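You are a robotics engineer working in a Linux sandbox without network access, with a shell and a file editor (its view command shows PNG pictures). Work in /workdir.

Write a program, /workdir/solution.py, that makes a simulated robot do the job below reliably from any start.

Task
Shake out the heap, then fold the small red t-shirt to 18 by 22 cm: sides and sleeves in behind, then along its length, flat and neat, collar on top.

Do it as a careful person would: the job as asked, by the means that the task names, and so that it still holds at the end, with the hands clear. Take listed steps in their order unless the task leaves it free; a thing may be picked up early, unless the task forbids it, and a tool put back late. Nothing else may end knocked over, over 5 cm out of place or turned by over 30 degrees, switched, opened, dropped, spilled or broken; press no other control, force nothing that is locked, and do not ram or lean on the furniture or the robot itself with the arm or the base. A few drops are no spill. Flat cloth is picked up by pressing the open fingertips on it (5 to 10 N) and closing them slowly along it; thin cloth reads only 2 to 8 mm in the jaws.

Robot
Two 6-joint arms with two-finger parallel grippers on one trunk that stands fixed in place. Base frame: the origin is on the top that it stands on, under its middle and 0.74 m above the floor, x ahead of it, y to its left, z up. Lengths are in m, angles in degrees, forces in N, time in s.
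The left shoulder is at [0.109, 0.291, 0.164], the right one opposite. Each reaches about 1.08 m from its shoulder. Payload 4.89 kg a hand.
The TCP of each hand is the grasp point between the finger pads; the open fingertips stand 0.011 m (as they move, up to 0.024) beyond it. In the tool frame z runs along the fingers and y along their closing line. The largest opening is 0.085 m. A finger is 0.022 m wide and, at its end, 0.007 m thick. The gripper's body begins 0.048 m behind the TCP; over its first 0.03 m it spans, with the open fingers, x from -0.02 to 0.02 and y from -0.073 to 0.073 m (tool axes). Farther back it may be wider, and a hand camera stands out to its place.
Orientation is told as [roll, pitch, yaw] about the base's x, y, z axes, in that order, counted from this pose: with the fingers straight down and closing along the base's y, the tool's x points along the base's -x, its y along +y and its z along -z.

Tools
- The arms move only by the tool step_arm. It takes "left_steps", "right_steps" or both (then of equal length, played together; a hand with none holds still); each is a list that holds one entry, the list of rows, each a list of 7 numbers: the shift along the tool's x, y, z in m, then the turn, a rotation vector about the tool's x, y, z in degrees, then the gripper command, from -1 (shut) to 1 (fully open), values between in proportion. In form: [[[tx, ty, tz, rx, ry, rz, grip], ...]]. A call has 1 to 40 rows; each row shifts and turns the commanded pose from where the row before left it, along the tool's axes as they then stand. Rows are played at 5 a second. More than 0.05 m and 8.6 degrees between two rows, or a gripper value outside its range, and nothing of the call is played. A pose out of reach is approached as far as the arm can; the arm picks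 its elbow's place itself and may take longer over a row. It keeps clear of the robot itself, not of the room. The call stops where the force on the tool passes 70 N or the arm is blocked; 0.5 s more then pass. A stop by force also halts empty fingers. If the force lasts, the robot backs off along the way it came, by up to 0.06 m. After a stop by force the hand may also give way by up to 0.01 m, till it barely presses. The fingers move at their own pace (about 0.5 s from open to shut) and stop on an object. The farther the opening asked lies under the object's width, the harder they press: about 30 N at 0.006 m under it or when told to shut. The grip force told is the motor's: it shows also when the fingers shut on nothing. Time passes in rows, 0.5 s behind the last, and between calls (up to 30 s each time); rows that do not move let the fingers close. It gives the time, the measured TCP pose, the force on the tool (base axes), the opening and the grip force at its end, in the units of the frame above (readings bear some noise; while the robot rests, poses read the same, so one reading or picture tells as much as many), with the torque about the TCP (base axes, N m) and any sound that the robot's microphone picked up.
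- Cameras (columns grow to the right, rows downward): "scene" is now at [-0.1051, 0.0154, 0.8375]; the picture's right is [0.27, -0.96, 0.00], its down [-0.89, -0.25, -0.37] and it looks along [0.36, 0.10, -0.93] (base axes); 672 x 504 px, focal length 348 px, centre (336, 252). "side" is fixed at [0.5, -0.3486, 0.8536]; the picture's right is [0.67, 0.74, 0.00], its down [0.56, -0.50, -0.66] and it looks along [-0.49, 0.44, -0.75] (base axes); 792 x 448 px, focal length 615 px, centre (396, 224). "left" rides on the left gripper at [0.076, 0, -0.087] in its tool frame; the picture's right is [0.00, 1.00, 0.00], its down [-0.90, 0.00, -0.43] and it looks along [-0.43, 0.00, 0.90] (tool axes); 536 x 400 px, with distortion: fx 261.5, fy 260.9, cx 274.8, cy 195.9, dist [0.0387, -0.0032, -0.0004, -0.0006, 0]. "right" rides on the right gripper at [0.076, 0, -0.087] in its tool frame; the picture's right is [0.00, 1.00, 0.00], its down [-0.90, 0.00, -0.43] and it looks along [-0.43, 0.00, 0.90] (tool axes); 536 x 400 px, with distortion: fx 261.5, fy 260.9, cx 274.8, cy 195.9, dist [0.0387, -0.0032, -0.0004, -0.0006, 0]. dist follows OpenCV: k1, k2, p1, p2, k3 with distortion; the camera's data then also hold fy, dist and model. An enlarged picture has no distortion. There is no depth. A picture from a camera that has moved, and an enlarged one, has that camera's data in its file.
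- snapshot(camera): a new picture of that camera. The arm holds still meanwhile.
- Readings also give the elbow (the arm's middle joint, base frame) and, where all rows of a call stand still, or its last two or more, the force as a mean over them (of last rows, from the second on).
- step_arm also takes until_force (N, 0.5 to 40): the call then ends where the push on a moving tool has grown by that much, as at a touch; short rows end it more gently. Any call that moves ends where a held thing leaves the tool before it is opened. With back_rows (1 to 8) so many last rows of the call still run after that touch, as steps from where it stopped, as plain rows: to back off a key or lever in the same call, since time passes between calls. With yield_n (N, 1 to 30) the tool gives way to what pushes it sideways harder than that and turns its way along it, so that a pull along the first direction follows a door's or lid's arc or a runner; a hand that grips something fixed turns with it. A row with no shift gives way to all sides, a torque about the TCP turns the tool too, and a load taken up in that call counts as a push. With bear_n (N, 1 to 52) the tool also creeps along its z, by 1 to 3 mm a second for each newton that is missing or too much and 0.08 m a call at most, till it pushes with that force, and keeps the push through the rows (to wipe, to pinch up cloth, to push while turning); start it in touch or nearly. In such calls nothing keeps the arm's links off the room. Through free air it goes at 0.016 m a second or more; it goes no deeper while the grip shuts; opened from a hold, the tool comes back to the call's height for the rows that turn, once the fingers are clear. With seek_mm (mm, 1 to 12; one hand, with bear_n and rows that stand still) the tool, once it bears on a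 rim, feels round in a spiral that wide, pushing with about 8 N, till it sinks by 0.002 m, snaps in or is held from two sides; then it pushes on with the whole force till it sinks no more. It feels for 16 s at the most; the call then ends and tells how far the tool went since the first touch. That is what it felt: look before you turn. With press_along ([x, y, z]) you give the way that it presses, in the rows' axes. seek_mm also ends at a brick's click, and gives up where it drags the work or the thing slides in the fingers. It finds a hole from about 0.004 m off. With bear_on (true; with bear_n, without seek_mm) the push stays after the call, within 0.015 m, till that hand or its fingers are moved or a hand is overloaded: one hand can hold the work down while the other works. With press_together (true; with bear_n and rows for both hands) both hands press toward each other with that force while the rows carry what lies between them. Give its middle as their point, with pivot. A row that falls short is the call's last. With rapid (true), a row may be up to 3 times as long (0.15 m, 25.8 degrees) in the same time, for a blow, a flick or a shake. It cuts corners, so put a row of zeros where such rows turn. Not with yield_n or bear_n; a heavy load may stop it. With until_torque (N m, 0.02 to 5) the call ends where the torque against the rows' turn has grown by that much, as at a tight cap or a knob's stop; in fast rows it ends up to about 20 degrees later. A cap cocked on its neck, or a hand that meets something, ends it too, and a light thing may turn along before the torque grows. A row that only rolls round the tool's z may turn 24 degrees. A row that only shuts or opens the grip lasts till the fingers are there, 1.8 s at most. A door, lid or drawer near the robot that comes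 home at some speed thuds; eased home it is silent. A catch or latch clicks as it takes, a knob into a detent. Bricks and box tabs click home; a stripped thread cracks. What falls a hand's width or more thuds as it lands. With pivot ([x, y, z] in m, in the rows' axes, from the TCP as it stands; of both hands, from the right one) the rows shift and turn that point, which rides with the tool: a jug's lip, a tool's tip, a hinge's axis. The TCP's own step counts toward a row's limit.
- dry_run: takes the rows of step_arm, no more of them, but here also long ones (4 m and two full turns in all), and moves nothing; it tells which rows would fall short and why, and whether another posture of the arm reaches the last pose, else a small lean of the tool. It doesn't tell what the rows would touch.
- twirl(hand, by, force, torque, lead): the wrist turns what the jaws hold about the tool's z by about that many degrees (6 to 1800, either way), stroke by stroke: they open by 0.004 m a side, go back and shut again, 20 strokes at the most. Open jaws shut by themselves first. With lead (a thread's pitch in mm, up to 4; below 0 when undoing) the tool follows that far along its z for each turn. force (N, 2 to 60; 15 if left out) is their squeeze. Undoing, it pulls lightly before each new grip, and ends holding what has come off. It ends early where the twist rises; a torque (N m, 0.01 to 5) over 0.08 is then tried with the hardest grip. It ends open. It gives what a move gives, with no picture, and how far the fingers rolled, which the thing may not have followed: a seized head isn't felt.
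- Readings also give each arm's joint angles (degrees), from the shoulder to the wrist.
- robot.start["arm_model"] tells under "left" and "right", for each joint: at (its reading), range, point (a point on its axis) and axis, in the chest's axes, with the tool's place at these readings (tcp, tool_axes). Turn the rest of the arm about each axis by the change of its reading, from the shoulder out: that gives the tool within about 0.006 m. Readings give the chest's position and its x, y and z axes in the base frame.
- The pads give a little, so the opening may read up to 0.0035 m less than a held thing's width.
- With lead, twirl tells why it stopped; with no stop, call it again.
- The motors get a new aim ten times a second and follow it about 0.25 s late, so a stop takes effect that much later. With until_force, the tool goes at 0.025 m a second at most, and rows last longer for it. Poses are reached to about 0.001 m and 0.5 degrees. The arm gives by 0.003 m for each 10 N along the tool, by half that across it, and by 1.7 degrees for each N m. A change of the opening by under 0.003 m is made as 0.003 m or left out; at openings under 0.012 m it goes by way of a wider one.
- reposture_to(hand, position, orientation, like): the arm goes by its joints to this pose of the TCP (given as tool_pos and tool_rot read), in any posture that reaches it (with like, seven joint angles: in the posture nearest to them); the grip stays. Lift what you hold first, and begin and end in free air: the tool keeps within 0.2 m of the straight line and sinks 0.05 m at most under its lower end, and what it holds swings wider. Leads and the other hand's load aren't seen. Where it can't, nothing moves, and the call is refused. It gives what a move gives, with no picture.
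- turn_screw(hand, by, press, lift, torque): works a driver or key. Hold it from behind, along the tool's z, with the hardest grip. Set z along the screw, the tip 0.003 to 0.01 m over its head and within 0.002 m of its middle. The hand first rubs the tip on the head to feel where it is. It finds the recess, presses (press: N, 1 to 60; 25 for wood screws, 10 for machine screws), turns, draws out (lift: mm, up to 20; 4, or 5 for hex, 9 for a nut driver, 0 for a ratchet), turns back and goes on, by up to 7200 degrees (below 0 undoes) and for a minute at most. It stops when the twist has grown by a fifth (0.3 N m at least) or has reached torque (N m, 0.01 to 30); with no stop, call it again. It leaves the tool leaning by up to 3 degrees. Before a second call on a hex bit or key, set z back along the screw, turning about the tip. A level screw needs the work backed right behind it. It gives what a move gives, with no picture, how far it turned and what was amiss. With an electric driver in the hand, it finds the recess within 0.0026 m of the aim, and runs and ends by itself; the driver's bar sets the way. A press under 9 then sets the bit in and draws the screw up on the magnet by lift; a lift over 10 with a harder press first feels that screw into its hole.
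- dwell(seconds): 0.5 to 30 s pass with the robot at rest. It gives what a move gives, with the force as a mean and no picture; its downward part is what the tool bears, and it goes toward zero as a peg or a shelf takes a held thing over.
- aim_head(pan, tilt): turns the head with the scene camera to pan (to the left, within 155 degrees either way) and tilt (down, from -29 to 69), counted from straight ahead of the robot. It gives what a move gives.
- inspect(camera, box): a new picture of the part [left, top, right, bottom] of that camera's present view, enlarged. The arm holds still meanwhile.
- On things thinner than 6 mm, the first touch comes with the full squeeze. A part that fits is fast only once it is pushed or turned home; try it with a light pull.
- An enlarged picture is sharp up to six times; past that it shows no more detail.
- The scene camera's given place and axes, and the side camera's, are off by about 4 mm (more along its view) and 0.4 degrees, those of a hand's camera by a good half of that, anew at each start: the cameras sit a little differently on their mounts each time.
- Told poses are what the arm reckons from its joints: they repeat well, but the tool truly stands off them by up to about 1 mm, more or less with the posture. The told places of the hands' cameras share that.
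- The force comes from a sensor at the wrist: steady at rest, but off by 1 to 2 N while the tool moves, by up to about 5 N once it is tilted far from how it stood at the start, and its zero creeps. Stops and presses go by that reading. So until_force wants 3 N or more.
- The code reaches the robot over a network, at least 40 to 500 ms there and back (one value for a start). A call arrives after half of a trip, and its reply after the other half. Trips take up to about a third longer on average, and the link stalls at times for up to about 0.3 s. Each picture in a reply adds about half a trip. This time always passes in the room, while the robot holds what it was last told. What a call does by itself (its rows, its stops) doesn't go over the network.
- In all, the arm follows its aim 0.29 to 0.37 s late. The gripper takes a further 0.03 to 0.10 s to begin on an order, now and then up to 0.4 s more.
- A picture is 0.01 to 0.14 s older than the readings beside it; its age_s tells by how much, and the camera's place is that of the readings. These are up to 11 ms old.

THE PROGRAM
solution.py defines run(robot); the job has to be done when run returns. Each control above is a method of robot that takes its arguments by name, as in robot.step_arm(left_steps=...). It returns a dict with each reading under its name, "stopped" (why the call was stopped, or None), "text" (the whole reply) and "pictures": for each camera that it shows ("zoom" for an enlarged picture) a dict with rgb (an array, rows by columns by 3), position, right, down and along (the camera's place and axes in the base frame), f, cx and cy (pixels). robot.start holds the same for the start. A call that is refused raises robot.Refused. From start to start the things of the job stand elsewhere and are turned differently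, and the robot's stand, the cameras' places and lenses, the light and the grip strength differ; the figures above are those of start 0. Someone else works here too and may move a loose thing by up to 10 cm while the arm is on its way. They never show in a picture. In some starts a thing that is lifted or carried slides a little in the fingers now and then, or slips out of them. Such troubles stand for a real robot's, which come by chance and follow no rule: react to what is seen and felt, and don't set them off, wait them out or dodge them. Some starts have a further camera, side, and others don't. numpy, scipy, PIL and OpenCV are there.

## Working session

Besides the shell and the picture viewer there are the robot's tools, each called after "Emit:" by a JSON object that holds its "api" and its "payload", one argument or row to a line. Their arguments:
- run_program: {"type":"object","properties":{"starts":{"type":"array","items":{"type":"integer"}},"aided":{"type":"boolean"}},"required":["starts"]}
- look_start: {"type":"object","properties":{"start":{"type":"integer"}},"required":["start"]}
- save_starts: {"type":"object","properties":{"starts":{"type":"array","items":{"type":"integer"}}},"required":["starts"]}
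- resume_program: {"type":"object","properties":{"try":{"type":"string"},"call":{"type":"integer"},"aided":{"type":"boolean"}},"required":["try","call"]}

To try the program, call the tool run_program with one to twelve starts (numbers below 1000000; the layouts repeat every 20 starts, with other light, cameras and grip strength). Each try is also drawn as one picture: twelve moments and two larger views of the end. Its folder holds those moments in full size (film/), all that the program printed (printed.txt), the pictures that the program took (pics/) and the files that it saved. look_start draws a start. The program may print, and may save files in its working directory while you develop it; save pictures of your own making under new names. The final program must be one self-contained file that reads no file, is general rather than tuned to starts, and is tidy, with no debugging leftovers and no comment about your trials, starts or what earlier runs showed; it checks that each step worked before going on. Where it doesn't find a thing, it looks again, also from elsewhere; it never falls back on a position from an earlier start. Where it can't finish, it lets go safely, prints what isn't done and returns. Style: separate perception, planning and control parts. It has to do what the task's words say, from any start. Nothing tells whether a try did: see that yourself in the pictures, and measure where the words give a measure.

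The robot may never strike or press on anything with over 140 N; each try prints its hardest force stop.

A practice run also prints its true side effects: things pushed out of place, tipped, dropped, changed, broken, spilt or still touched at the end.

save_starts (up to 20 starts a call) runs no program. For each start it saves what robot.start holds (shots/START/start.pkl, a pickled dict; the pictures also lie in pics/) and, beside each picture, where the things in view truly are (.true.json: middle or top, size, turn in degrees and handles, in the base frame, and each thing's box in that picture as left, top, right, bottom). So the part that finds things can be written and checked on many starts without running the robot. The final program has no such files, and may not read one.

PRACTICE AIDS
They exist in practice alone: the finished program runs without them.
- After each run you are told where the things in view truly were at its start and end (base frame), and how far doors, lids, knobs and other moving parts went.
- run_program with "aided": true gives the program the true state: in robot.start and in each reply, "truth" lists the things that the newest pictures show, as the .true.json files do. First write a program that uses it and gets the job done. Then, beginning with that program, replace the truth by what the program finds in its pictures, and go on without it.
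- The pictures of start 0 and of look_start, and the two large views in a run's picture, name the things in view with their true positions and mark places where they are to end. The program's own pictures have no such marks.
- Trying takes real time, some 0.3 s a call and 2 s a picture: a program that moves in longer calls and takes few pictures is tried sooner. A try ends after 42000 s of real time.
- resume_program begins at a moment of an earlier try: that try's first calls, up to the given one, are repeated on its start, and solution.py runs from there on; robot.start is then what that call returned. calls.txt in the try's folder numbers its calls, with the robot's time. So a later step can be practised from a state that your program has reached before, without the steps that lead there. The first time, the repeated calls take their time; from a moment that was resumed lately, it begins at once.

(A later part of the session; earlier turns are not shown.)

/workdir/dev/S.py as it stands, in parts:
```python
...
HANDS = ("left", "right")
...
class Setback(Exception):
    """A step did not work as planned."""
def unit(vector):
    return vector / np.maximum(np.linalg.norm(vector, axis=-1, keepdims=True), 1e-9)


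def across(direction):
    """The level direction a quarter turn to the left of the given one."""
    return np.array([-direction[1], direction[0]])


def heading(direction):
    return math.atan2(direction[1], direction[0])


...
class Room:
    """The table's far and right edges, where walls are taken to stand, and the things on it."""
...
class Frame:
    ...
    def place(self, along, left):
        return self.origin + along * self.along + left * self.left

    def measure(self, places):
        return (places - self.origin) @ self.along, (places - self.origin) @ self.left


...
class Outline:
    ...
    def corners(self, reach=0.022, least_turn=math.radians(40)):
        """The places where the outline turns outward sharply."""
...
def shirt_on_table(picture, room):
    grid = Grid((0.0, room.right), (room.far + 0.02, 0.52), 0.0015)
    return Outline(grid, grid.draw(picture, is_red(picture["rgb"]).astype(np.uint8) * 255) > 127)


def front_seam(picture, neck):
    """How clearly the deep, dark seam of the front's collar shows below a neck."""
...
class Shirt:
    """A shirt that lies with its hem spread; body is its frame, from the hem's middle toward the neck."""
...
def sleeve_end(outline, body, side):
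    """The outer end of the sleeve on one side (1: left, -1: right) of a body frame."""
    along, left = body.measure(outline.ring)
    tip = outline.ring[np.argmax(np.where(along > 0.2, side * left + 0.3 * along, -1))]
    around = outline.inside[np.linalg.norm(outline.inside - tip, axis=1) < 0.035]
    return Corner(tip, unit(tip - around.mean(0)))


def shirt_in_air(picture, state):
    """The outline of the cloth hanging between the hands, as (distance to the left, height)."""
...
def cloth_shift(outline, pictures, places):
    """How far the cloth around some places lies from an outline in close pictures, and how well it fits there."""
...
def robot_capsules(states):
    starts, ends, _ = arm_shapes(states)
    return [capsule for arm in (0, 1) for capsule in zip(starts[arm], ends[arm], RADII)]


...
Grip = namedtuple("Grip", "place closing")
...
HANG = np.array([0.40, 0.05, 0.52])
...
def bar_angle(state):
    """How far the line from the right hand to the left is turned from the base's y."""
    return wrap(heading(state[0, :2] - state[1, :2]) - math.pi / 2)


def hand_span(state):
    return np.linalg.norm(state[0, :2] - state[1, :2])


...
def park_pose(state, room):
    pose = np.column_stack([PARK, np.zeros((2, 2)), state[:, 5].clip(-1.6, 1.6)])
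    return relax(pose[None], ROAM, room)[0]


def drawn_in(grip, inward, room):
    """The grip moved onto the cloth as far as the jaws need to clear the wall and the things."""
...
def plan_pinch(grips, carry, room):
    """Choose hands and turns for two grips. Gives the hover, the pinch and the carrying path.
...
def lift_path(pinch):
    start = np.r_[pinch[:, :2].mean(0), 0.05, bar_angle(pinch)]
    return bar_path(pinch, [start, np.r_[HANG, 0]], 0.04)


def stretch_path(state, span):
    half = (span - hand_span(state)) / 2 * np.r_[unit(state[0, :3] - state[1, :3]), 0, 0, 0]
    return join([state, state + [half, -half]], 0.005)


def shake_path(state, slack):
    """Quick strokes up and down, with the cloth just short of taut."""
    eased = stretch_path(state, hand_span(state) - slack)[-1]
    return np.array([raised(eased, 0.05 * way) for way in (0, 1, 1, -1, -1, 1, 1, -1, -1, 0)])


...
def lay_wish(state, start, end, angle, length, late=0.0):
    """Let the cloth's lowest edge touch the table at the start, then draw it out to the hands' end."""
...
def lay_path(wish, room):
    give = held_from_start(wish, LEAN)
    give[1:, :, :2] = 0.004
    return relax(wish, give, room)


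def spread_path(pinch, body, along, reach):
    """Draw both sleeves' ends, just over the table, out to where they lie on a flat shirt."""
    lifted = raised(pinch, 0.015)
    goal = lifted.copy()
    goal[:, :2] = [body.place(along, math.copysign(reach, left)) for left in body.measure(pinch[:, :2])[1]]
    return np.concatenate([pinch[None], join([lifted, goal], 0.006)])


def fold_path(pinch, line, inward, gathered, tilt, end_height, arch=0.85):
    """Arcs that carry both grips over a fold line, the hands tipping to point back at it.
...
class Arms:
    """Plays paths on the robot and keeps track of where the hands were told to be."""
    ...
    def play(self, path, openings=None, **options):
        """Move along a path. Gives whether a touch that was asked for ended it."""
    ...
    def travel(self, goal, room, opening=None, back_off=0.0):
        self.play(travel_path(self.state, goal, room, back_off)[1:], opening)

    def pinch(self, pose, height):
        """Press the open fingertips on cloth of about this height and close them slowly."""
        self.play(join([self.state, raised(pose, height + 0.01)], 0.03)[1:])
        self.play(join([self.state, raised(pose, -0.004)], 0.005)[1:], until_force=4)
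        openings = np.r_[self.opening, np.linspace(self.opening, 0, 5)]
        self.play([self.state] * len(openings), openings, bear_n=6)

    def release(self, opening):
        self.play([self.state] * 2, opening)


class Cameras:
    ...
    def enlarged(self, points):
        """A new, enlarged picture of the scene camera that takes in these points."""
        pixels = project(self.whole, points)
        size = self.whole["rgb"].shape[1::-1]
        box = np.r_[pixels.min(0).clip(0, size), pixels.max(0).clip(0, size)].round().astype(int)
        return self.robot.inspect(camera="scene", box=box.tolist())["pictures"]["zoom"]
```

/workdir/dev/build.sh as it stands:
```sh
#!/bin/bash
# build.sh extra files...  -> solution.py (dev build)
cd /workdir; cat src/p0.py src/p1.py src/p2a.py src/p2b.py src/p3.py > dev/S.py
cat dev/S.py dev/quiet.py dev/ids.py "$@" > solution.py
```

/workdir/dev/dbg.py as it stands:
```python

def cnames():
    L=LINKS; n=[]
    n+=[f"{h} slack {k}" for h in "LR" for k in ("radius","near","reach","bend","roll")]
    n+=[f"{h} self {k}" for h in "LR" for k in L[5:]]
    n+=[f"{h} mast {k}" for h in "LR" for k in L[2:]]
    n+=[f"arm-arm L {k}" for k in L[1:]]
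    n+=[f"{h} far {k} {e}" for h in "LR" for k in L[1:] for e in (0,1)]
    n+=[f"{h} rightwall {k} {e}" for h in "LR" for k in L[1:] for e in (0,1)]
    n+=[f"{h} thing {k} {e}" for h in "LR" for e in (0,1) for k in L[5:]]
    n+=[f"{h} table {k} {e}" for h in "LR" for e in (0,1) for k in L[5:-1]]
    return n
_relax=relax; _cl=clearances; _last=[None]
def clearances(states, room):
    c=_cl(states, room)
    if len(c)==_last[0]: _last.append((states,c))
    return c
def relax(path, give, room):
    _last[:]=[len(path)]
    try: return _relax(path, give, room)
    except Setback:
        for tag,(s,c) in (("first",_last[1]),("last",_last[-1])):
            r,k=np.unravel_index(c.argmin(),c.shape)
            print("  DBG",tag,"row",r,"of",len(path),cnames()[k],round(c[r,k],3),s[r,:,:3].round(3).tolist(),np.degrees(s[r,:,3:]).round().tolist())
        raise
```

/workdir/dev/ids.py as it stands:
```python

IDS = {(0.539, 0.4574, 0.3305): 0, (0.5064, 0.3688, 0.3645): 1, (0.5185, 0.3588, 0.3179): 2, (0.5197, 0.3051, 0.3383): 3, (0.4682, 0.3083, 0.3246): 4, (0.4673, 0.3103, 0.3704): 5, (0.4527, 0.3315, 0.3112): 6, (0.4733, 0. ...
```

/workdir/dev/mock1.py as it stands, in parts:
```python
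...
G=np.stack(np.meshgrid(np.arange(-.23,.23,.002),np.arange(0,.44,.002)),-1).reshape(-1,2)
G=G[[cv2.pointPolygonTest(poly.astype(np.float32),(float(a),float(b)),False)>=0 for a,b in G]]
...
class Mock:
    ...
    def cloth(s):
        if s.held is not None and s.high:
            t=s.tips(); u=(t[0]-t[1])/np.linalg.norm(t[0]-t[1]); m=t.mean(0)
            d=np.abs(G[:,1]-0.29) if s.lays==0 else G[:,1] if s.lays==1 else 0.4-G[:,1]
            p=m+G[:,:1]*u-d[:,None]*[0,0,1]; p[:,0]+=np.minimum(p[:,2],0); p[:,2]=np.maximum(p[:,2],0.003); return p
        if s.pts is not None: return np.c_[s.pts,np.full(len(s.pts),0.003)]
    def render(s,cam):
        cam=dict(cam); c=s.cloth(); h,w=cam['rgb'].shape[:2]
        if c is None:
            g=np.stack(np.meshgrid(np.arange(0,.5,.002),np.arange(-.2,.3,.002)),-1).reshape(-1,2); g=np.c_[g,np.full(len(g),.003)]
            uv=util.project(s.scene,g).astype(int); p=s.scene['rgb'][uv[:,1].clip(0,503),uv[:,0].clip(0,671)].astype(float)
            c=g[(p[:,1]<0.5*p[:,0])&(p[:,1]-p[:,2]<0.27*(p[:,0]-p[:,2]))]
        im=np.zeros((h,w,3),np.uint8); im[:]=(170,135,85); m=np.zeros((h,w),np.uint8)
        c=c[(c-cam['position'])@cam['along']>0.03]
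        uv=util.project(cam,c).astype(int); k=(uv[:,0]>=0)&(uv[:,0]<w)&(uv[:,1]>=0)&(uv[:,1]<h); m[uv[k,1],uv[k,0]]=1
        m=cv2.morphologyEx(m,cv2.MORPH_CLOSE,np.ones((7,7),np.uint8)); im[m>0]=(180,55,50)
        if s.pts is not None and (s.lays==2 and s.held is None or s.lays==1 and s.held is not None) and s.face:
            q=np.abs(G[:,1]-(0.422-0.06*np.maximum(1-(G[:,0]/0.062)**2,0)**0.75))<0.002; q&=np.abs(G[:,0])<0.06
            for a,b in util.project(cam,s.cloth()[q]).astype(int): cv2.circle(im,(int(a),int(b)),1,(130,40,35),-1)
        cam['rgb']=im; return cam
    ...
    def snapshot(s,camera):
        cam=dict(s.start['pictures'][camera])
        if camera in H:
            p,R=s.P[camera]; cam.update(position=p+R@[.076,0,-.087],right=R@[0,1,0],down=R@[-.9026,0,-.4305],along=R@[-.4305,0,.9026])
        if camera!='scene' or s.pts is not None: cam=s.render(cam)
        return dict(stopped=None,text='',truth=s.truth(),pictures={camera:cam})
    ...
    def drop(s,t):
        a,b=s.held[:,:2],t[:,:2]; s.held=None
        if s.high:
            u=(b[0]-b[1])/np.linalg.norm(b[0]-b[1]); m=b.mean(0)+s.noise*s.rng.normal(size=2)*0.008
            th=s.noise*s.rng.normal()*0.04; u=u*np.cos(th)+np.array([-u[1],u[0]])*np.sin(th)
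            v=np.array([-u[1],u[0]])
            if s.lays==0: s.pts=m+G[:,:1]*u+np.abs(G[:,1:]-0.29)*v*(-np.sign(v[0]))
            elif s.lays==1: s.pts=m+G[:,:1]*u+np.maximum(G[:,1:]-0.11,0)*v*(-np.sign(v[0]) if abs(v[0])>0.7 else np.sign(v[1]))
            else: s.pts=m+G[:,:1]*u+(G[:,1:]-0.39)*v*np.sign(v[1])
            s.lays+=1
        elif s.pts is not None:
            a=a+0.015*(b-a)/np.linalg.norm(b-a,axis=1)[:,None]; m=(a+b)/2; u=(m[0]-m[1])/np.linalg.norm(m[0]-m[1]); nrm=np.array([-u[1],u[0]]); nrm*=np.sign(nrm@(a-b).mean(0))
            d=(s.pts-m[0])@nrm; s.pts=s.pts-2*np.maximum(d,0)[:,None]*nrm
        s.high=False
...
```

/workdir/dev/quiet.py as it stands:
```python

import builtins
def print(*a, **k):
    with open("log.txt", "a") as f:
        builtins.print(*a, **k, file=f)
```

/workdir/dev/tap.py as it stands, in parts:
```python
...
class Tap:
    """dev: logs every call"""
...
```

```bash
cd /workdir; cat > dev/e8.py <<'E'

def run(robot):
    i = IDS[tuple(robot.start["left_tool_pos"])]
    # hem closing, lay start y, late drag, P closing, P below neck, side (opening, tilt), length (opening, tilt)
    V = {0: ("a", 0.32, 0.0, "t", 0.10, (.034, 40), (.04, 40)),
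         1: ("t", 0.32, 0.0, "r", 0.10, (.034, 40), (.04, 20)),
         2: ("a", 0.32, 0.1, "r", 0.10, (.034, 55), (.05, 40)),
         3: ("a", 0.32, 0.0, "t", 0.08, (.034, 55), (.05, 20)),
         4: ("t", 0.32, 0.0, "t", 0.08, (.034, 25), (.04, 40)),
         5: ("t", 0.32, 0.1, "r", 0.08, (.034, 40), (.05, 40)),
         6: ("a", 0.27, 0.0, "r", 0.10, (.028, 40), (.04, 40)),
         7: ("t", 0.27, 0.0, "r", 0.08, (.028, 55), (.04, 55)),
         8: ("t", 0.32, 0.1, "t", 0.10, (.04, 40), (.05, 55)),
         9: ("a", 0.32, 0.1, "t", 0.10, (.04, 55), (.04, 0)),
         10: ("a", 0.32, 0.0, "r", 0.08, (.034, 40), (.06, 40)),
         11: ("t", 0.27, 0.0, "t", 0.10, (.034, 40), (.04, 40))}[i]
    print("variant", i, V)
    robot = Tap(robot)
    arms, cams = Arms(robot), Cameras(robot)
    room = Room(cams.whole, robot_capsules(arms.state))
    print("room", room.far, room.right)
    X, Y = np.eye(2)
    zoom = lambda: cams.enlarged([[x, y, 0] for x in (0.05, room.far) for y in (-0.27, 0.36)])

    def look(back=0.05):
        arms.travel(park_pose(arms.state, room), room, back_off=back)
        pic = zoom()
        return shirt_on_table(pic, room), pic

    def take(outline, grips, carry, opening, height, use_shift=True):
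        hover, pose, path = plan_pinch(grips, carry, room)
        print("pinch", pose[:, :2].round(4).tolist(), np.degrees(pose[:, 3:]).round().tolist())
        arms.travel(hover, room, opening)
        shift, fit = cloth_shift(outline, [cams.snapshot(h) for h in HANDS], pose[:, :2])
        print("shift", shift.round(4), round(float(fit), 3))
        move = np.r_[shift, 0, 0, 0, 0] * (use_shift and fit > 0.6)
        arms.pinch(pose + move, height)
        print("widths", arms.widths)
        return path + move

    def shake_out(path, span):
        arms.play(path[:np.argmax(path[:, 0, 2]) + 1])
        taut = arms.play(stretch_path(arms.state, span)[1:], until_force=3)
        print("span", hand_span(arms.state), taut)
        arms.play(shake_path(arms.state, 0.008), rapid=True)
        pic = cams.enlarged([[HANG[0], HANG[1] + s * 0.3, z] for s in (1, -1) for z in (0.0, 0.54)])
        o = shirt_in_air(pic, arms.state)
        length = arms.state[:, 2].mean() - o.ring[:, 1].min()
        print("hang length", length, "area", o.area)
        return length

    def fold(o, grips, line, inward, w, tilt, end, height):
        path = take(o, grips, lambda p: fold_path(p, line, inward, w / 2, math.radians(tilt), end), w, height)
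        print("fold line", line.round(4), inward.round(3), "end", path[-1, :, :3].round(4).tolist(), np.degrees(path[-1, :, 3:]).round().tolist())
        arms.play(path)
        for h in HANDS: cams.snapshot(h)
        arms.release(0.03)
        return look()[0]

    def report(s, pic):
        seam = front_seam(pic, s.neck)
        print("shirt", s.hem_is_spread, s.is_open, "origin", s.body.origin.round(3), "along", s.body.along.round(3), "len %.3f seam %.3f area %.4f" % (s.length, seam, s.outline.area),
              [np.round(s.body.measure(sleeve_end(s.outline, s.body, k).place), 3).tolist() for k in (1, -1)])
        return seam

    try:
        arms.travel(park_pose(arms.state, room), room, 0.0)
        o, pic = look(0)
        a, b = max(itertools.combinations(o.corners(), 2), key=lambda p: np.linalg.norm(p[0].place - p[1].place))
        grips = [Grip(c.place - 0.015 * c.outward, heading(across(c.outward))) for c in (a, b)]
        length = min(0.33, max(0.27, shake_out(take(o, grips, lift_path, 0.04, 0.015, False), 0.54)))
        end = np.array([min(room.far - 0.14, 0.53), 0.04])
        arms.play(lay_path(lay_wish(arms.state, end - (length + 0.03) * X, end, 0, length), room)[1:])
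        arms.release(0.04)
        o, pic = look()
        s = Shirt(o, X)
        x = min(room.far - 0.32, 0.36)
        for turn in range(4):
            seam = report(s, pic)
            if turn and s.is_open and seam < 0.025:
                break
            if not s.hem_is_spread or turn == 3:
                raise Setback("no hem")
            hem, grips = s.hem, []
            for side in (1, -1):
                lat = side * (o.edge(hem, side * hem.left, hem.place(0.025, 0)) - (0.012 if V[0] == "a" else 0.014))
                lon = -o.edge(hem, -hem.along, hem.place(0, lat - side * 0.006))
                grips.append(Grip(hem.place(lon + (0.014 if V[0] == "a" else 0.012), lat), heading(hem.along if V[0] == "a" else hem.left)))
            def lay(p, state):
                angle = -math.copysign(math.pi / 2, hem.along @ [math.cos(bar_angle(p)), math.sin(bar_angle(p))])
                return lay_wish(state, np.array([x, V[1]]), np.array([x, -0.175]), angle, 0.41, V[2])
            def carry(p):
                up = lift_path(p)
                return np.concatenate([up, lay(p, up[-1])[2::2]])
            path = take(o, grips, carry, 0.04, 0.005)
            held = path[0]
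            shake_out(path, 0.36)
            path = lay_path(lay(held, arms.state), room)
            print("lay end", path[-1, :, :3].round(3).tolist(), np.degrees(path[-1, :, 3:]).round().tolist())
            arms.play(path[1:])
            arms.release(0.04)
            o, pic = look()
            s = Shirt(o, Y)

        ends = [sleeve_end(o, s.body, side) for side in (1, -1)]
        grips = [Grip(c.place - (0.015 if V[3] == "t" else 0.013) * c.outward, heading(across(c.outward) if V[3] == "t" else c.outward)) for c in ends]
        path = take(o, grips, lambda p: spread_path(p, s.body, s.length - V[4], 0.235), 0.036, 0.012)
        arms.play(path[:1])
        taut = arms.play(path[1:], until_force=3)
        print("spread", hand_span(arms.state), taut)
        cams.snapshot("scene")
        eased = stretch_path(arms.state, hand_span(arms.state) - 0.012 * taut)[-1]
        eased[:, 2] = 0.007
        arms.play([eased])
        arms.release(0.036)
        o, pic = look()
        s = Shirt(o, Y)
        report(s, pic)

        body = s.body
        w, tilt = V[5]
        for side in (1, -1):
            out = side * body.left
            c = sleeve_end(o, body, side)
            g1 = Grip(c.place - 0.014 * unit(c.outward + out), heading(out))
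            edge = o.edge(body, out, body.place(0.025, 0))
            low = -o.edge(body, -body.along, body.place(0, side * (edge - 0.025)))
            g2 = Grip(body.place(low + 0.016, side * (edge - w / 2 + 0.007)), heading(out))
            print("side", side, "edge", edge, "sleeve", np.round(body.measure(c.place), 3))
            o = fold(o, [drawn_in(g, -out, room) for g in (g1, g2)], body.place(0, side * 0.088), -out, w, tilt, 0.014, 0.008)
            print("edges", [round(o.edge(body, out, body.place(a, 0)), 4) for a in (0.02, 0.1, 0.2, 0.3, 0.37)], [round(o.edge(body, -out, body.place(a, 0)), 4) for a in (0.02, 0.1, 0.2)])
        w, tilt = V[6]
        grips = []
        for side in (1, -1):
            lat = side * max(o.edge(body, side * body.left, body.place(s.length - 0.06, 0)) - 0.016, 0.07)
            grips.append(Grip(body.place(o.edge(body, body.along, body.place(0, lat - side * 0.005)) - w / 2 + 0.008, lat), heading(body.along)))
        lon = body.measure(o.ring)[0]
        print("length", lon.min(), lon.max(), [np.round(body.measure(g.place), 3) for g in grips])
        o = fold(o, grips, body.place(0.215, 0), -body.along, w, tilt, 0.022, 0.015)
        print("final", cv2.minAreaRect(o.ring.astype(np.float32)), o.area)
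    except Setback as e:
        print("SETBACK", e)
        cams.snapshot("scene")
E
python3 - <<'E'
s=open('/workdir/dev/mock1.py').read()
s=s.replace("else G[:,1] if s.lays==1 else 0.4-G[:,1]","else G[:,1]")
s=s.replace("(s.lays==2 and s.held is None or s.lays==1 and s.held is not None) and s.face","s.lays>=2 and (s.lays+s.face)%2")
s=s.replace("""            elif s.lays==1: s.pts=m+G[:,:1]*u+np.maximum(G[:,1:]-0.11,0)*v*(-np.sign(v[0]) if abs(v[0])>0.7 else np.sign(v[1]))
            else: s.pts=m+G[:,:1]*u+(G[:,1:]-0.39)*v*np.sign(v[1])
""","""            else: s.pts=m+G[:,:1]*u+(G[:,1:]-0.01)*v*np.sign(v[1])
""")
s=s.replace("elif s.pts is not None:\n            a=a+","elif s.pts is not None and np.linalg.norm(b-a,axis=1).min()>0.06:\n            a=a+")
open('/workdir/dev/mock1.py','w').write(s)
E
export OMP_NUM_THREADS=1 OPENBLAS_NUM_THREADS=1
dev/build.sh dev/tap.py dev/dbg.py dev/e8.py; mkdir -p /tmp/m0 /tmp/m1; (cd /tmp/m0; rm -f log.txt; FACE=0 python3 /workdir/dev/mock1.py 0 2 4 7 8 10 > out.txt 2>&1) & (cd /tmp/m1; rm -f log.txt; FACE=1 python3 /workdir/dev/mock1.py 1 3 5 6 9 11 > out.txt 2>&1); wait; cat /tmp/m0/out.txt /tmp/m1/out.txt | cut -c1-200; grep -h "SETBACK\|final\|variant\|lay end" /tmp/m0/log.txt /tmp/m1/log.txt | cut -c1-200
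```

```text
== mock 0 clock 139.2
== mock 2 clock 142.8
== mock 4 clock 137.2
== mock 7 clock 141.4
!! tight [ 0.104  0.015  0.523 -0.52 ] {'left': array([ 0.236, -0.169,  0.039]), 'right': array([ 0.387, -0.171,  0.036])}
== mock 8 clock 142.2
== mock 10 clock 145.0
== mock 1 clock 174.6
== mock 3 clock 172.6
== mock 5 clock 175.2
== mock 6 clock 176.4
== mock 9 clock 172.0
== mock 11 clock 169.8
variant 0 ('a', 0.32, 0.0, 't', 0.1, (0.034, 40), (0.04, 40))
lay end [[0.452, -0.175, 0.012], [0.172, -0.175, 0.012]] [[0.0, 0.0, -0.0], [-10.0, 8.0, -0.0]]
final ((0.3111293911933899, -0.08039792627096176), (0.17667774856090546, 0.2189856469631195), 1.112545132637024) 0.0388215
variant 2 ('a', 0.32, 0.1, 'r', 0.1, (0.034, 55), (0.05, 40))
lay end [[0.49, -0.175, 0.012], [0.206, -0.175, 0.012]] [[0.0, -0.0, -0.0], [-11.0, 10.0, 0.0]]
final ((0.3245629370212555, -0.06028876453638077), (0.17754487693309784, 0.22096562385559082), 2.3560121059417725) 0.03918825
variant 4 ('t', 0.32, 0.0, 't', 0.08, (0.034, 25), (0.04, 40))
lay end [[0.483, -0.175, 0.012], [0.205, -0.175, 0.012]] [[0.0, 0.0, -90.0], [-3.0, -3.0, -90.0]]
final ((0.34874993562698364, -0.08899909257888794), (0.17849987745285034, 0.21899819374084473), 0.0) 0.03911625
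variant 7 ('t', 0.27, 0.0, 'r', 0.08, (0.028, 55), (0.04, 55))
lay end [[0.495, -0.175, 0.012], [0.217, -0.175, 0.012]] [[0.0, 0.0, -90.0], [-1.0, -2.0, -90.0]]
final ((0.3534037172794342, -0.07978717237710953), (0.21889346837997437, 0.1754644811153412), 87.45999908447266) 0.03833325
variant 8 ('t', 0.32, 0.1, 't', 0.1, (0.04, 40), (0.05, 55))
lay end [[0.447, -0.175, 0.012], [0.17, -0.175, 0.012]] [[0.0, -0.0, -90.0], [-9.0, -8.0, -89.0]]
final ((0.3057790696620941, -0.09307635575532913), (0.22098484635353088, 0.17996734380722046), 89.5594482421875) 0.0399375
variant 10 ('a', 0.32, 0.0, 'r', 0.08, (0.034, 40), (0.06, 40))
lay end [[0.5, -0.175, 0.012], [0.22, -0.175, 0.012]] [[0.0, -0.0, 0.0], [-10.0, 9.0, 0.0]]
final ((0.3613984286785126, -0.07589950412511826), (0.1766645908355713, 0.22331486642360687), 0.15535804629325867) 0.039537
variant 1 ('t', 0.32, 0.0, 'r', 0.1, (0.034, 40), (0.04, 20))
lay end [[0.49, -0.175, 0.012], [0.214, -0.175, 0.012]] [[0.0, -0.0, -90.0], [-4.0, -5.0, -90.0]]
lay end [[0.49, -0.175, 0.012], [0.214, -0.175, 0.012]] [[0.0, -0.0, -90.0], [-4.0, -5.0, -90.0]]
final ((0.34462493658065796, -0.07152348756790161), (0.17838504910469055, 0.2189701944589615), 0.6930758357048035) 0.038943
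variant 3 ('a', 0.32, 0.0, 't', 0.08, (0.034, 55), (0.05, 20))
lay end [[0.496, -0.175, 0.012], [0.216, -0.175, 0.012]] [[0.0, -0.0, 0.0], [-6.0, 5.0, 0.0]]
lay end [[0.496, -0.175, 0.012], [0.216, -0.175, 0.012]] [[-0.0, -0.0, -179.0], [-5.0, 5.0, 0.0]]
final ((0.3430402874946594, -0.07716904580593109), (0.2205701321363449, 0.1798190325498581), 88.11045837402344) 0.0395775
variant 5 ('t', 0.32, 0.1, 'r', 0.08, (0.034, 40), (0.05, 40))
lay end [[0.482, -0.175, 0.012], [0.206, -0.175, 0.012]] [[0.0, 0.0, -90.0], [-6.0, -3.0, -90.0]]
lay end [[0.483, -0.175, 0.012], [0.205, -0.175, 0.012]] [[0.0, 0.0, -89.0], [-6.0, -3.0, -89.0]]
final ((0.33600229024887085, -0.08199026435613632), (0.17736484110355377, 0.22098025679588318), 1.5283488035202026) 0.039163500000000004
variant 6 ('a', 0.27, 0.0, 'r', 0.1, (0.028, 40), (0.04, 40))
lay end [[0.446, -0.175, 0.012], [0.162, -0.175, 0.012]] [[0.0, -0.0, 0.0], [-13.0, 8.0, 0.0]]
lay end [[0.162, -0.175, 0.012], [0.446, -0.175, 0.012]] [[0.0, 0.0, 0.0], [6.0, 1.0, 180.0]]
final ((0.3068792223930359, -0.06404023617506027), (0.17455865442752838, 0.21912004053592682), 1.071526050567627) 0.0383265
variant 9 ('a', 0.32, 0.1, 't', 0.1, (0.04, 55), (0.04, 0))
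lay end [[0.492, -0.175, 0.012], [0.212, -0.175, 0.012]] [[0.0, -0.0, 0.0], [-2.0, 5.0, 0.0]]
lay end [[0.492, -0.175, 0.012], [0.212, -0.175, 0.012]] [[-0.0, -0.0, -179.0], [-2.0, 5.0, 0.0]]
final ((0.35597944259643555, -0.07390829175710678), (0.219106987118721, 0.17998993396759033), 89.14778900146484) 0.039537
variant 11 ('t', 0.27, 0.0, 't', 0.1, (0.034, 40), (0.04, 40))
lay end [[0.479, -0.175, 0.012], [0.201, -0.175, 0.012]] [[0.0, 0.0, -90.0], [-7.0, -7.0, -90.0]]
lay end [[0.478, -0.175, 0.012], [0.202, -0.175, 0.012]] [[0.0, 0.0, -90.0], [-7.0, -7.0, -90.0]]
final ((0.34108227491378784, -0.07577870041131973), (0.17761670053005219, 0.21898873150348663), 1.546798825263977) 0.03903075
```

```bash
cd /workdir; dev/build.sh dev/tap.py dev/e8.py; python3 -c "import ast;ast.parse(open('solution.py').read())"
```

```text
(no output)
```

Emit:
{"api": "run_program", "payload": {
  "starts": [0,1,2,3,4,5,6,7,8,9,10,11],
  "aided": true
}}

```text
start 0: the program ran to its end; ended at 142 s after 71 calls; force stops 0; side effects: wj tee is still touched; picture: runs/010_start0/film.png
truly, at the start (base frame, m): small red t-shirt middle [0.188, 0.07, 0.032], its own corners (two of the hem, then the upper outer ends) [[0.109, 0.066, 0.001], [0.181, 0.075, 0.001], [0.237, -0.028, 0.001], [0.133, 0.147, 0.001]], the middle of its top edge [0.272, 0.048, 0.005], 20% lying open; welcome sign middle [0.567, -0.114, 0.025], turned -90.0 degrees
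truly, at the end (base frame, m): small red t-shirt middle [0.308, 0.024, 0.008], its own corners (two of the hem, then the upper outer ends) [[0.326, -0.185, 0.02], [0.283, -0.187, 0.013], [0.371, 0.119, 0.019], [0.262, 0.111, 0.016]], the middle of its top edge [0.297, 0.223, 0.002], 50% lying open; ironing basket middle [0.41, -0.398, 0.045], turned -1.0 degrees; welcome sign middle [0.567, -0.114, 0.025], turned -90.0 degrees

start 1: the program ran to its end; ended at 214 s after 96 calls; force stops 0; side effects: none; picture: runs/010_start1/film.png
truly, at the start (base frame, m): small red t-shirt middle [0.232, 0.052, 0.032], its own corners (two of the hem, then the upper outer ends) [[0.311, 0.056, 0.001], [0.239, 0.047, 0.001], [0.183, 0.15, 0.001], [0.287, -0.025, 0.001]], the middle of its top edge [0.148, 0.074, 0.005], 20% lying open; welcome sign middle [0.617, -0.114, 0.025], turned -90.0 degrees; ironing basket middle [0.472, -0.413, 0.045], turned 2.0 degrees
truly, at the end (base frame, m): small red t-shirt middle [0.341, -0.097, 0.014], its own corners (two of the hem, then the upper outer ends) [[0.379, -0.226, 0.004], [0.305, -0.217, 0.01], [0.378, -0.072, 0.033], [0.364, -0.113, 0.006]], the middle of its top edge [0.34, -0.133, 0.043], 27% lying open; ironing basket middle [0.472, -0.413, 0.045], turned 2.0 degrees; welcome sign middle [0.617, -0.114, 0.025], turned -90.0 degrees

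start 2: the program ran to its end; ended at 134 s after 60 calls; force stops 0; side effects: none; picture: runs/010_start2/film.png
truly, at the start (base frame, m): small red t-shirt middle [0.238, 0.07, 0.032], its own corners (two of the hem, then the upper outer ends) [[0.159, 0.066, 0.001], [0.231, 0.075, 0.001], [0.287, -0.028, 0.001], [0.183, 0.147, 0.001]], the middle of its top edge [0.322, 0.048, 0.005], 20% lying open; welcome sign middle [0.617, -0.114, 0.025], turned -90.0 degrees
truly, at the end (base frame, m): small red t-shirt middle [0.364, 0.017, 0.006], its own corners (two of the hem, then the upper outer ends) [[0.496, -0.196, 0.02], [0.322, -0.2, 0.016], [0.344, 0.138, 0.007], [0.566, 0.114, 0.004]], the middle of its top edge [0.329, 0.208, 0.002], 73% lying open; ironing basket middle [0.454, -0.409, 0.045], turned 0.0 degrees; welcome sign middle [0.617, -0.114, 0.025], turned -90.0 degrees

start 3: the program ran to its end; ended at 71 s after 30 calls; force stops 0; side effects: wj tee is still touched; picture: runs/010_start3/film.png
truly, at the start (base frame, m): small red t-shirt middle [0.232, 0.052, 0.032], its own corners (two of the hem, then the upper outer ends) [[0.311, 0.056, 0.001], [0.239, 0.047, 0.001], [0.183, 0.15, 0.001], [0.287, -0.025, 0.001]], the middle of its top edge [0.148, 0.074, 0.005], 20% lying open; welcome sign middle [0.617, -0.114, 0.025], turned -90.0 degrees
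truly, at the end (base frame, m): small red t-shirt middle [0.395, 0.052, 0.319], its own corners (two of the hem, then the upper outer ends) [[0.392, -0.121, 0.526], [0.393, 0.213, 0.525], [0.361, 0.227, 0.19], [0.382, -0.153, 0.203]], the middle of its top edge [0.388, 0.062, 0.126], 13% lying open

start 4: the program ran to its end; ended at 160 s after 82 calls; force stops 0; side effects: none; picture: runs/010_start4/film.png
truly, at the start (base frame, m): small red t-shirt middle [0.238, 0.07, 0.032], its own corners (two of the hem, then the upper outer ends) [[0.159, 0.066, 0.001], [0.231, 0.075, 0.001], [0.287, -0.028, 0.001], [0.183, 0.147, 0.001]], the middle of its top edge [0.322, 0.048, 0.005], 20% lying open; welcome sign middle [0.617, -0.114, 0.025], turned -90.0 degrees; ironing basket middle [0.507, -0.414, 0.045], turned -1.0 degrees
truly, at the end (base frame, m): small red t-shirt middle [0.352, -0.049, 0.015], its own corners (two of the hem, then the upper outer ends) [[0.384, -0.133, 0.017], [0.328, -0.131, 0.016], [0.413, -0.017, 0.017], [0.309, -0.027, 0.009]], the middle of its top edge [0.347, -0.055, 0.037], 26% lying open; ironing basket middle [0.507, -0.414, 0.045], turned -1.0 degrees; welcome sign middle [0.617, -0.114, 0.025], turned -90.0 degrees

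start 5: the program ran to its end; ended at 149 s after 62 calls; force stops 0; side effects: none; picture: runs/010_start5/film.png
truly, at the start (base frame, m): small red t-shirt middle [0.232, 0.052, 0.032], its own corners (two of the hem, then the upper outer ends) [[0.311, 0.056, 0.001], [0.239, 0.047, 0.001], [0.183, 0.15, 0.001], [0.287, -0.025, 0.001]], the middle of its top edge [0.148, 0.074, 0.005], 20% lying open; welcome sign middle [0.617, -0.114, 0.025], turned -90.0 degrees
truly, at the end (base frame, m): small red t-shirt middle [0.344, -0.022, 0.005], its own corners (two of the hem, then the upper outer ends) [[0.192, -0.163, 0.033], [0.489, -0.171, 0.028], [0.489, 0.091, 0.013], [0.14, 0.067, 0.015]], the middle of its top edge [0.358, 0.165, 0.002], 80% lying open; ironing basket middle [0.517, -0.411, 0.045], turned 0.0 degrees; welcome sign middle [0.617, -0.114, 0.025], turned -90.0 degrees

start 6: the program ran to its end; ended at 223 s after 84 calls; force stops 0; side effects: wj tee is still touched; picture: runs/010_start6/film.png
truly, at the start (base frame, m): small red t-shirt middle [0.182, 0.052, 0.032], its own corners (two of the hem, then the upper outer ends) [[0.261, 0.056, 0.001], [0.189, 0.047, 0.001], [0.133, 0.15, 0.001], [0.237, -0.025, 0.001]], the middle of its top edge [0.098, 0.074, 0.005], 20% lying open; welcome sign middle [0.567, -0.114, 0.025], turned -90.0 degrees; ironing basket middle [0.472, -0.401, 0.045], turned 1.0 degrees
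truly, at the end (base frame, m): small red t-shirt middle [0.294, 0.032, 0.008], its own corners (two of the hem, then the upper outer ends) [[0.329, -0.191, 0.022], [0.274, -0.188, 0.009], [0.354, 0.12, 0.011], [0.227, 0.133, 0.023]], the middle of its top edge [0.29, 0.23, 0.002], 49% lying open; welcome sign middle [0.567, -0.114, 0.025], turned -90.0 degrees; ironing basket middle [0.472, -0.401, 0.045], turned 1.0 degrees

start 7: the program ran to its end; ended at 168 s after 82 calls; force stops 0; side effects: none; picture: runs/010_start7/film.png
truly, at the start (base frame, m): small red t-shirt middle [0.238, 0.07, 0.032], its own corners (two of the hem, then the upper outer ends) [[0.159, 0.066, 0.001], [0.231, 0.075, 0.001], [0.287, -0.028, 0.001], [0.183, 0.147, 0.001]], the middle of its top edge [0.322, 0.048, 0.005], 20% lying open; welcome sign middle [0.617, -0.114, 0.025], turned -90.0 degrees
truly, at the end (base frame, m): small red t-shirt middle [0.348, -0.046, 0.014], its own corners (two of the hem, then the upper outer ends) [[0.377, -0.142, 0.016], [0.327, -0.134, 0.013], [0.399, -0.018, 0.013], [0.302, -0.031, 0.017]], the middle of its top edge [0.348, -0.085, 0.03], 25% lying open; ironing basket middle [0.524, -0.415, 0.045], turned -1.0 degrees; welcome sign middle [0.617, -0.114, 0.025], turned -90.0 degrees

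start 8: the program ran to its end; ended at 194 s after 82 calls; force stops 0; side effects: none; picture: runs/010_start8/film.png
truly, at the start (base frame, m): small red t-shirt middle [0.188, 0.07, 0.032], its own corners (two of the hem, then the upper outer ends) [[0.109, 0.066, 0.001], [0.181, 0.075, 0.001], [0.237, -0.028, 0.001], [0.133, 0.147, 0.001]], the middle of its top edge [0.272, 0.048, 0.005], 20% lying open; welcome sign middle [0.567, -0.114, 0.025], turned -90.0 degrees
truly, at the end (base frame, m): small red t-shirt middle [0.282, -0.059, 0.015], its own corners (two of the hem, then the upper outer ends) [[0.329, -0.151, 0.014], [0.252, -0.15, 0.015], [0.288, -0.074, 0.006], [0.262, 0.002, 0.019]], the middle of its top edge [0.285, -0.07, 0.034], 29% lying open; ironing basket middle [0.467, -0.411, 0.045], turned 0.0 degrees; welcome sign middle [0.567, -0.114, 0.025], turned -90.0 degrees

start 9: the program ran to its end; ended at 216 s after 98 calls; force stops 0; side effects: none; picture: runs/010_start9/film.png
truly, at the start (base frame, m): small red t-shirt middle [0.232, 0.052, 0.032], its own corners (two of the hem, then the upper outer ends) [[0.311, 0.056, 0.001], [0.239, 0.047, 0.001], [0.183, 0.15, 0.001], [0.287, -0.025, 0.001]], the middle of its top edge [0.148, 0.074, 0.005], 20% lying open; welcome sign middle [0.617, -0.114, 0.025], turned -90.0 degrees
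truly, at the end (base frame, m): small red t-shirt middle [0.354, -0.084, 0.016], its own corners (two of the hem, then the upper outer ends) [[0.395, -0.183, 0.014], [0.341, -0.171, 0.016], [0.409, -0.102, 0.027], [0.402, -0.059, 0.009]], the middle of its top edge [0.349, -0.137, 0.049], 24% lying open; ironing basket middle [0.517, -0.411, 0.045], turned 0.0 degrees; welcome sign middle [0.617, -0.114, 0.025], turned -90.0 degrees

start 10: the program ran to its end; ended at 214 s after 82 calls; force stops 0; side effects: none; picture: runs/010_start10/film.png
truly, at the start (base frame, m): small red t-shirt middle [0.288, 0.07, 0.032], its own corners (two of the hem, then the upper outer ends) [[0.209, 0.065, 0.001], [0.281, 0.074, 0.001], [0.337, -0.028, 0.001], [0.233, 0.147, 0.001]], the middle of its top edge [0.372, 0.048, 0.005], 20% lying open; welcome sign middle [0.667, -0.114, 0.025], turned -90.0 degrees; ironing basket middle [0.567, -0.411, 0.045], turned 0.0 degrees
truly, at the end (base frame, m): small red t-shirt middle [0.364, -0.034, 0.016], its own corners (two of the hem, then the upper outer ends) [[0.384, -0.149, 0.015], [0.358, -0.126, 0.009], [0.402, -0.03, 0.019], [0.368, 0.014, 0.005]], the middle of its top edge [0.354, -0.093, 0.044], 23% lying open; ironing basket middle [0.567, -0.411, 0.045], turned 0.0 degrees; welcome sign middle [0.667, -0.114, 0.025], turned -90.0 degrees

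start 11: the program ran to its end; ended at 205 s after 96 calls; force stops 0; side effects: none; picture: runs/010_start11/film.png
truly, at the start (base frame, m): small red t-shirt middle [0.232, 0.052, 0.032], its own corners (two of the hem, then the upper outer ends) [[0.311, 0.056, 0.001], [0.239, 0.047, 0.001], [0.183, 0.15, 0.001], [0.287, -0.025, 0.001]], the middle of its top edge [0.148, 0.074, 0.005], 20% lying open; welcome sign middle [0.617, -0.114, 0.025], turned -90.0 degrees; ironing basket middle [0.512, -0.404, 0.045], turned -1.0 degrees
truly, at the end (base frame, m): small red t-shirt middle [0.309, -0.082, 0.013], its own corners (two of the hem, then the upper outer ends) [[0.373, -0.218, 0.013], [0.294, -0.195, 0.02], [0.28, -0.056, 0.024], [0.324, -0.042, 0.005]], the middle of its top edge [0.318, -0.147, 0.026], 31% lying open; welcome sign middle [0.617, -0.114, 0.025], turned -90.0 degrees; ironing basket middle [0.512, -0.404, 0.045], turned -1.0 degrees
```

```bash
cd /workdir; for s in 0 1 2 3 4 5 6 7 8 9 10 11; do echo "== $s"; grep -h "^variant\|^shirt\|^spread\|SETBACK\|^final\|^edges\|^length" runs/010_start$s/log.txt | cut -c1-190; done
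```

```text
== 0
variant 0 ('a', 0.32, 0.0, 't', 0.1, (0.034, 40), (0.04, 40))
shirt True False origin [0.227 0.021] along [0.985 0.172] len 0.315 seam 0.008 area 0.1087 [[0.322, 0.205], [0.236, -0.29]]
shirt True True origin [ 0.311 -0.219] along [0.001 1.   ] len 0.443 seam 0.009 area 0.1486 [[0.329, 0.237], [0.33, -0.247]]
spread 0.4707341597183833 False
shirt True True origin [ 0.304 -0.197] along [0.015 1.   ] len 0.431 seam 0.010 area 0.1470 [[0.321, 0.248], [0.321, -0.25]]
edges [np.float64(0.0891), np.float64(0.0896), np.float64(0.0896), np.float64(0.0862), np.float64(0.0819)] [np.float64(0.1531), np.float64(0.1512), np.float64(0.1561)]
SETBACK a hand fell short of its path
== 1
variant 1 ('t', 0.32, 0.0, 'r', 0.1, (0.034, 40), (0.04, 20))
shirt True False origin [0.269 0.05 ] along [ 0.998 -0.063] len 0.300 seam 0.011 area 0.1026 [[0.246, 0.261], [0.283, -0.231]]
shirt True True origin [ 0.357 -0.207] along [-0.073  0.997] len 0.388 seam 0.043 area 0.1290 [[0.285, 0.235], [0.279, -0.245]]
shirt True True origin [ 0.349 -0.212] along [-0.059  0.998] len 0.388 seam 0.009 area 0.1283 [[0.277, 0.24], [0.311, -0.212]]
spread 0.4546401550496093 True
shirt True True origin [ 0.344 -0.217] along [-0.018  1.   ] len 0.386 seam 0.013 area 0.1276 [[0.283, 0.239], [0.319, -0.219]]
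edges [np.float64(0.0921), np.float64(0.0923), np.float64(0.0919), np.float64(0.0856), np.float64(0.0795)] [np.float64(0.1474), np.float64(0.1539), np.float64(0.1542)]
edges [np.float64(0.0855), np.float64(0.091), np.float64(0.0927), np.float64(0.0938), np.float64(0.0851)] [np.float64(0.0887), np.float64(0.0876), np.float64(0.0874)]
length -0.017734907853418053 0.4036288529716075 [array([0.383, 0.07 ]), array([ 0.375, -0.074])]
final ((0.345550000667572, -0.11745757609605789), (0.22031663358211517, 0.19442136585712433), 89.52725982666016) 0.0390915
== 2
variant 2 ('a', 0.32, 0.1, 'r', 0.1, (0.034, 55), (0.05, 40))
shirt True False origin [0.274 0.021] along [0.963 0.27 ] len 0.303 seam 0.008 area 0.1028 [[0.329, 0.198], [0.208, -0.279]]
shirt True True origin [ 0.342 -0.21 ] along [0.044 0.999] len 0.434 seam 0.010 area 0.1418 [[0.351, 0.197], [0.327, -0.239]]
spread 0.45202374103790816 True
shirt True True origin [ 0.348 -0.197] along [-0.024  1.   ] len 0.414 seam 0.007 area 0.1358 [[0.34, 0.201], [0.311, -0.249]]
edges [np.float64(0.0894), np.float64(0.0965), np.float64(0.0986), np.float64(0.0978), np.float64(0.0891)] [np.float64(0.1504), np.float64(0.1541), np.float64(0.1534)]
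SETBACK the hands cannot reach the places to pinch
== 3
variant 3 ('a', 0.32, 0.0, 't', 0.08, (0.034, 55), (0.05, 20))
shirt True False origin [0.281 0.005] along [0.998 0.07 ] len 0.286 seam 0.008 area 0.0984 [[0.278, 0.257], [0.259, -0.206]]
SETBACK no clear path for the arms
== 4
variant 4 ('t', 0.32, 0.0, 't', 0.08, (0.034, 25), (0.04, 40))
shirt True False origin [0.266 0.075] along [ 0.981 -0.196] len 0.301 seam 0.012 area 0.1009 [[0.255, 0.238], [0.324, -0.216]]
shirt True True origin [ 0.35  -0.214] along [0. 1.] len 0.386 seam 0.010 area 0.1274 [[0.287, 0.232], [0.28, -0.239]]
spread 0.4704776933761633 False
shirt True False origin [ 0.347 -0.18 ] along [0.003 1.   ] len 0.368 seam 0.011 area 0.1243 [[0.272, 0.244], [0.278, -0.248]]
edges [np.float64(0.0974), np.float64(0.0978), np.float64(0.0909), np.float64(0.0872), np.float64(0.0638)] [np.float64(0.1439), np.float64(0.1512), np.float64(0.2007)]
edges [np.float64(0.1026), np.float64(0.0944), np.float64(0.0893), np.float64(0.0909), np.float64(0.0485)] [np.float64(0.0849), np.float64(0.0859), np.float64(0.0802)]
length -0.013748721965058835 0.3743717558513454 [array([0.335, 0.07 ]), array([ 0.337, -0.074])]
final ((0.3547503650188446, -0.07671663910150528), (0.21132007241249084, 0.1935379058122635), 88.97856903076172) 0.038358
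== 5
variant 5 ('t', 0.32, 0.1, 'r', 0.08, (0.034, 40), (0.05, 40))
shirt True False origin [0.265 0.055] along [ 0.962 -0.272] len 0.300 seam 0.014 area 0.0999 [[0.207, 0.257], [0.316, -0.202]]
shirt True True origin [ 0.34  -0.201] along [-0.013  1.   ] len 0.390 seam 0.045 area 0.1289 [[0.288, 0.232], [0.289, -0.239]]
shirt True False origin [ 0.336 -0.207] along [-0.054  0.999] len 0.358 seam 0.010 area 0.1177 [[0.263, 0.224], [0.249, -0.24]]
shirt True True origin [ 0.342 -0.203] along [0.028 1.   ] len 0.376 seam 0.044 area 0.1209 [[0.257, 0.23], [0.307, -0.193]]
SETBACK no hem
== 6
variant 6 ('a', 0.27, 0.0, 'r', 0.1, (0.028, 40), (0.04, 40))
shirt True False origin [0.219 0.054] along [ 1.    -0.002] len 0.295 seam 0.011 area 0.1001 [[0.281, 0.243], [0.279, -0.235]]
shirt True True origin [ 0.299 -0.216] along [0.024 1.   ] len 0.430 seam 0.043 area 0.1357 [[0.322, 0.208], [0.315, -0.234]]
shirt True True origin [ 0.302 -0.208] along [-0.001  1.   ] len 0.437 seam 0.010 area 0.1460 [[0.337, 0.235], [0.334, -0.248]]
spread 0.4701948508165934 False
shirt True True origin [ 0.294 -0.192] along [-0.  1.] len 0.431 seam 0.009 area 0.1482 [[0.322, 0.243], [0.319, -0.257]]
edges [np.float64(0.0858), np.float64(0.0874), np.float64(0.0873), np.float64(0.0801), np.float64(0.0781)] [np.float64(0.1534), np.float64(0.1551), np.float64(0.1556)]
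SETBACK a hand fell short of its path
== 7
variant 7 ('t', 0.27, 0.0, 'r', 0.08, (0.028, 55), (0.04, 55))
shirt True False origin [0.262 0.068] along [1.    0.017] len 0.306 seam 0.013 area 0.1053 [[0.298, 0.205], [0.295, -0.255]]
shirt True True origin [ 0.359 -0.207] along [-0.017  1.   ] len 0.397 seam 0.009 area 0.1281 [[0.318, 0.204], [0.295, -0.233]]
spread 0.4696679815078619 False
shirt True True origin [ 0.353 -0.171] along [-0.032  0.999] len 0.388 seam 0.012 area 0.1324 [[0.28, 0.237], [0.28, -0.26]]
edges [np.float64(0.0818), np.float64(0.0902), np.float64(0.0884), np.float64(0.0857), np.float64(0.0671)] [np.float64(0.1482), np.float64(0.1559), np.float64(0.1991)]
edges [np.float64(0.0935), np.float64(0.0935), np.float64(0.0902), np.float64(0.0904), np.float64(0.0642)] [np.float64(0.0847), np.float64(0.0887), np.float64(0.0854)]
length -0.01435014496264622 0.39193440639373944 [array([0.37, 0.07]), array([ 0.354, -0.074])]
final ((0.3568098247051239, -0.0692400261759758), (0.1976194530725479, 0.21847987174987793), 0.00019344671454746276) 0.03996
== 8
variant 8 ('t', 0.32, 0.1, 't', 0.1, (0.04, 40), (0.05, 55))
shirt True False origin [0.225 0.063] along [0.998 0.066] len 0.297 seam 0.010 area 0.1023 [[0.296, 0.187], [0.256, -0.278]]
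shirt True True origin [ 0.307 -0.209] along [-0.034  0.999] len 0.391 seam 0.006 area 0.1234 [[0.319, 0.18], [0.269, -0.234]]
spread 0.43386405274749035 True
shirt True False origin [ 0.306 -0.19 ] along [-0.115  0.993] len 0.351 seam 0.009 area 0.1119 [[0.309, 0.188], [0.245, -0.251]]
edges [np.float64(0.0998), np.float64(0.1053), np.float64(0.1041), np.float64(0.1018), np.float64(0.0552)] [np.float64(0.1495), np.float64(0.1471), np.float64(0.1986)]
edges [np.float64(0.0969), np.float64(0.0973), np.float64(0.0921), np.float64(0.0882), np.float64(-0.0492)] [np.float64(0.0994), np.float64(0.1026), np.float64(0.1008)]
length -0.01672255133979464 0.3685804231364615 [array([0.339, 0.083]), array([ 0.32 , -0.073])]
final ((0.28849148750305176, -0.0845855176448822), (0.22482830286026, 0.21998701989650726), 89.998291015625) 0.0450045
== 9
variant 9 ('a', 0.32, 0.1, 't', 0.1, (0.04, 55), (0.04, 0))
shirt True False origin [0.271 0.016] along [0.999 0.05 ] len 0.292 seam 0.006 area 0.1007 [[0.277, 0.257], [0.26, -0.216]]
shirt True True origin [ 0.342 -0.216] along [0.036 0.999] len 0.435 seam 0.039 area 0.1440 [[0.329, 0.239], [0.331, -0.239]]
shirt True True origin [ 0.355 -0.208] along [-0.056  0.998] len 0.433 seam 0.007 area 0.1426 [[0.33, 0.237], [0.334, -0.236]]
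spread 0.47095958660678106 False
shirt True True origin [ 0.35  -0.195] along [-0.053  0.999] len 0.420 seam 0.007 area 0.1425 [[0.32, 0.248], [0.319, -0.255]]
edges [np.float64(0.0899), np.float64(0.0924), np.float64(0.0948), np.float64(0.0889), np.float64(0.0863)] [np.float64(0.1484), np.float64(0.1475), np.float64(0.1525)]
edges [np.float64(0.0906), np.float64(0.0914), np.float64(0.091), np.float64(0.0889), np.float64(0.087)] [np.float64(0.0794), np.float64(0.0811), np.float64(0.0828)]
length -0.010864837198829295 0.427945405214238 [array([0.409, 0.07 ]), array([ 0.398, -0.072])]
final ((0.35232260823249817, -0.08823490887880325), (0.18240173161029816, 0.2058766633272171), 3.3878958225250244) 0.0365625
== 10
variant 10 ('a', 0.32, 0.0, 'r', 0.08, (0.034, 40), (0.06, 40))
shirt True False origin [0.274 0.016] along [0.989 0.148] len 0.315 seam 0.011 area 0.1063 [[0.339, 0.19], [0.232, -0.28]]
shirt True True origin [ 0.371 -0.189] along [-0.004  1.   ] len 0.415 seam 0.010 area 0.1384 [[0.317, 0.233], [0.314, -0.237]]
spread 0.47003067055566844 False
shirt True True origin [ 0.366 -0.15 ] along [0.008 1.   ] len 0.399 seam 0.010 area 0.1382 [[0.296, 0.245], [0.303, -0.249]]
edges [np.float64(0.0856), np.float64(0.0889), np.float64(0.0838), np.float64(0.0801), np.float64(0.0712)] [np.float64(0.1517), np.float64(0.1555), np.float64(0.1532)]
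edges [np.float64(0.0875), np.float64(0.0853), np.float64(0.0827), np.float64(0.0804), np.float64(0.0729)] [np.float64(0.0764), np.float64(0.0801), np.float64(0.0775)]
length -0.03091283364980707 0.40891869907823647 [array([0.379, 0.07 ]), array([ 0.373, -0.07 ])]
final ((0.37035995721817017, -0.04705093055963516), (0.1733778417110443, 0.22540460526943207), 0.6175204515457153) 0.03516525
== 11
variant 11 ('t', 0.27, 0.0, 't', 0.1, (0.034, 40), (0.04, 40))
shirt True False origin [0.261 0.019] along [ 0.997 -0.081] len 0.280 seam 0.008 area 0.0958 [[0.242, 0.268], [0.274, -0.191]]
shirt True True origin [ 0.331 -0.198] along [0.024 1.   ] len 0.382 seam 0.041 area 0.1205 [[0.275, 0.212], [0.283, -0.229]]
shirt True True origin [ 0.339 -0.201] along [-0.122  0.993] len 0.389 seam 0.007 area 0.1241 [[0.317, 0.161], [0.283, -0.246]]
spread 0.4147924413053363 True
shirt True False origin [ 0.334 -0.201] along [-0.177  0.984] len 0.370 seam 0.008 area 0.1185 [[0.309, 0.172], [0.279, -0.246]]
edges [np.float64(0.0895), np.float64(0.1117), np.float64(0.1087), np.float64(0.0964), np.float64(0.0873)] [np.float64(0.1525), np.float64(0.1559), np.float64(0.1529)]
edges [np.float64(0.0891), np.float64(0.0933), np.float64(0.0918), np.float64(0.0902), np.float64(0.0718)] [np.float64(0.085), np.float64(0.1091), np.float64(0.1089)]
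length -0.026483619714818853 0.3940846812766867 [array([0.37 , 0.086]), array([ 0.357, -0.074])]
SETBACK a hand fell short of its path
```

```bash
cd /workdir; python3 dev/tops.py 010 4,7,8,10 4,5,6,7,8 5 0.0015 "(0.05,0.62,-0.25,0.31)"; cp dev/v.jpg dev/v1.jpg; python3 dev/tops.py 010 1,9,11,6 6,7,8,9,10 5 0.0015 "(0.05,0.62,-0.25,0.31)"; cp dev/v.jpg dev/v2.jpg
```

```text
(no output)
```

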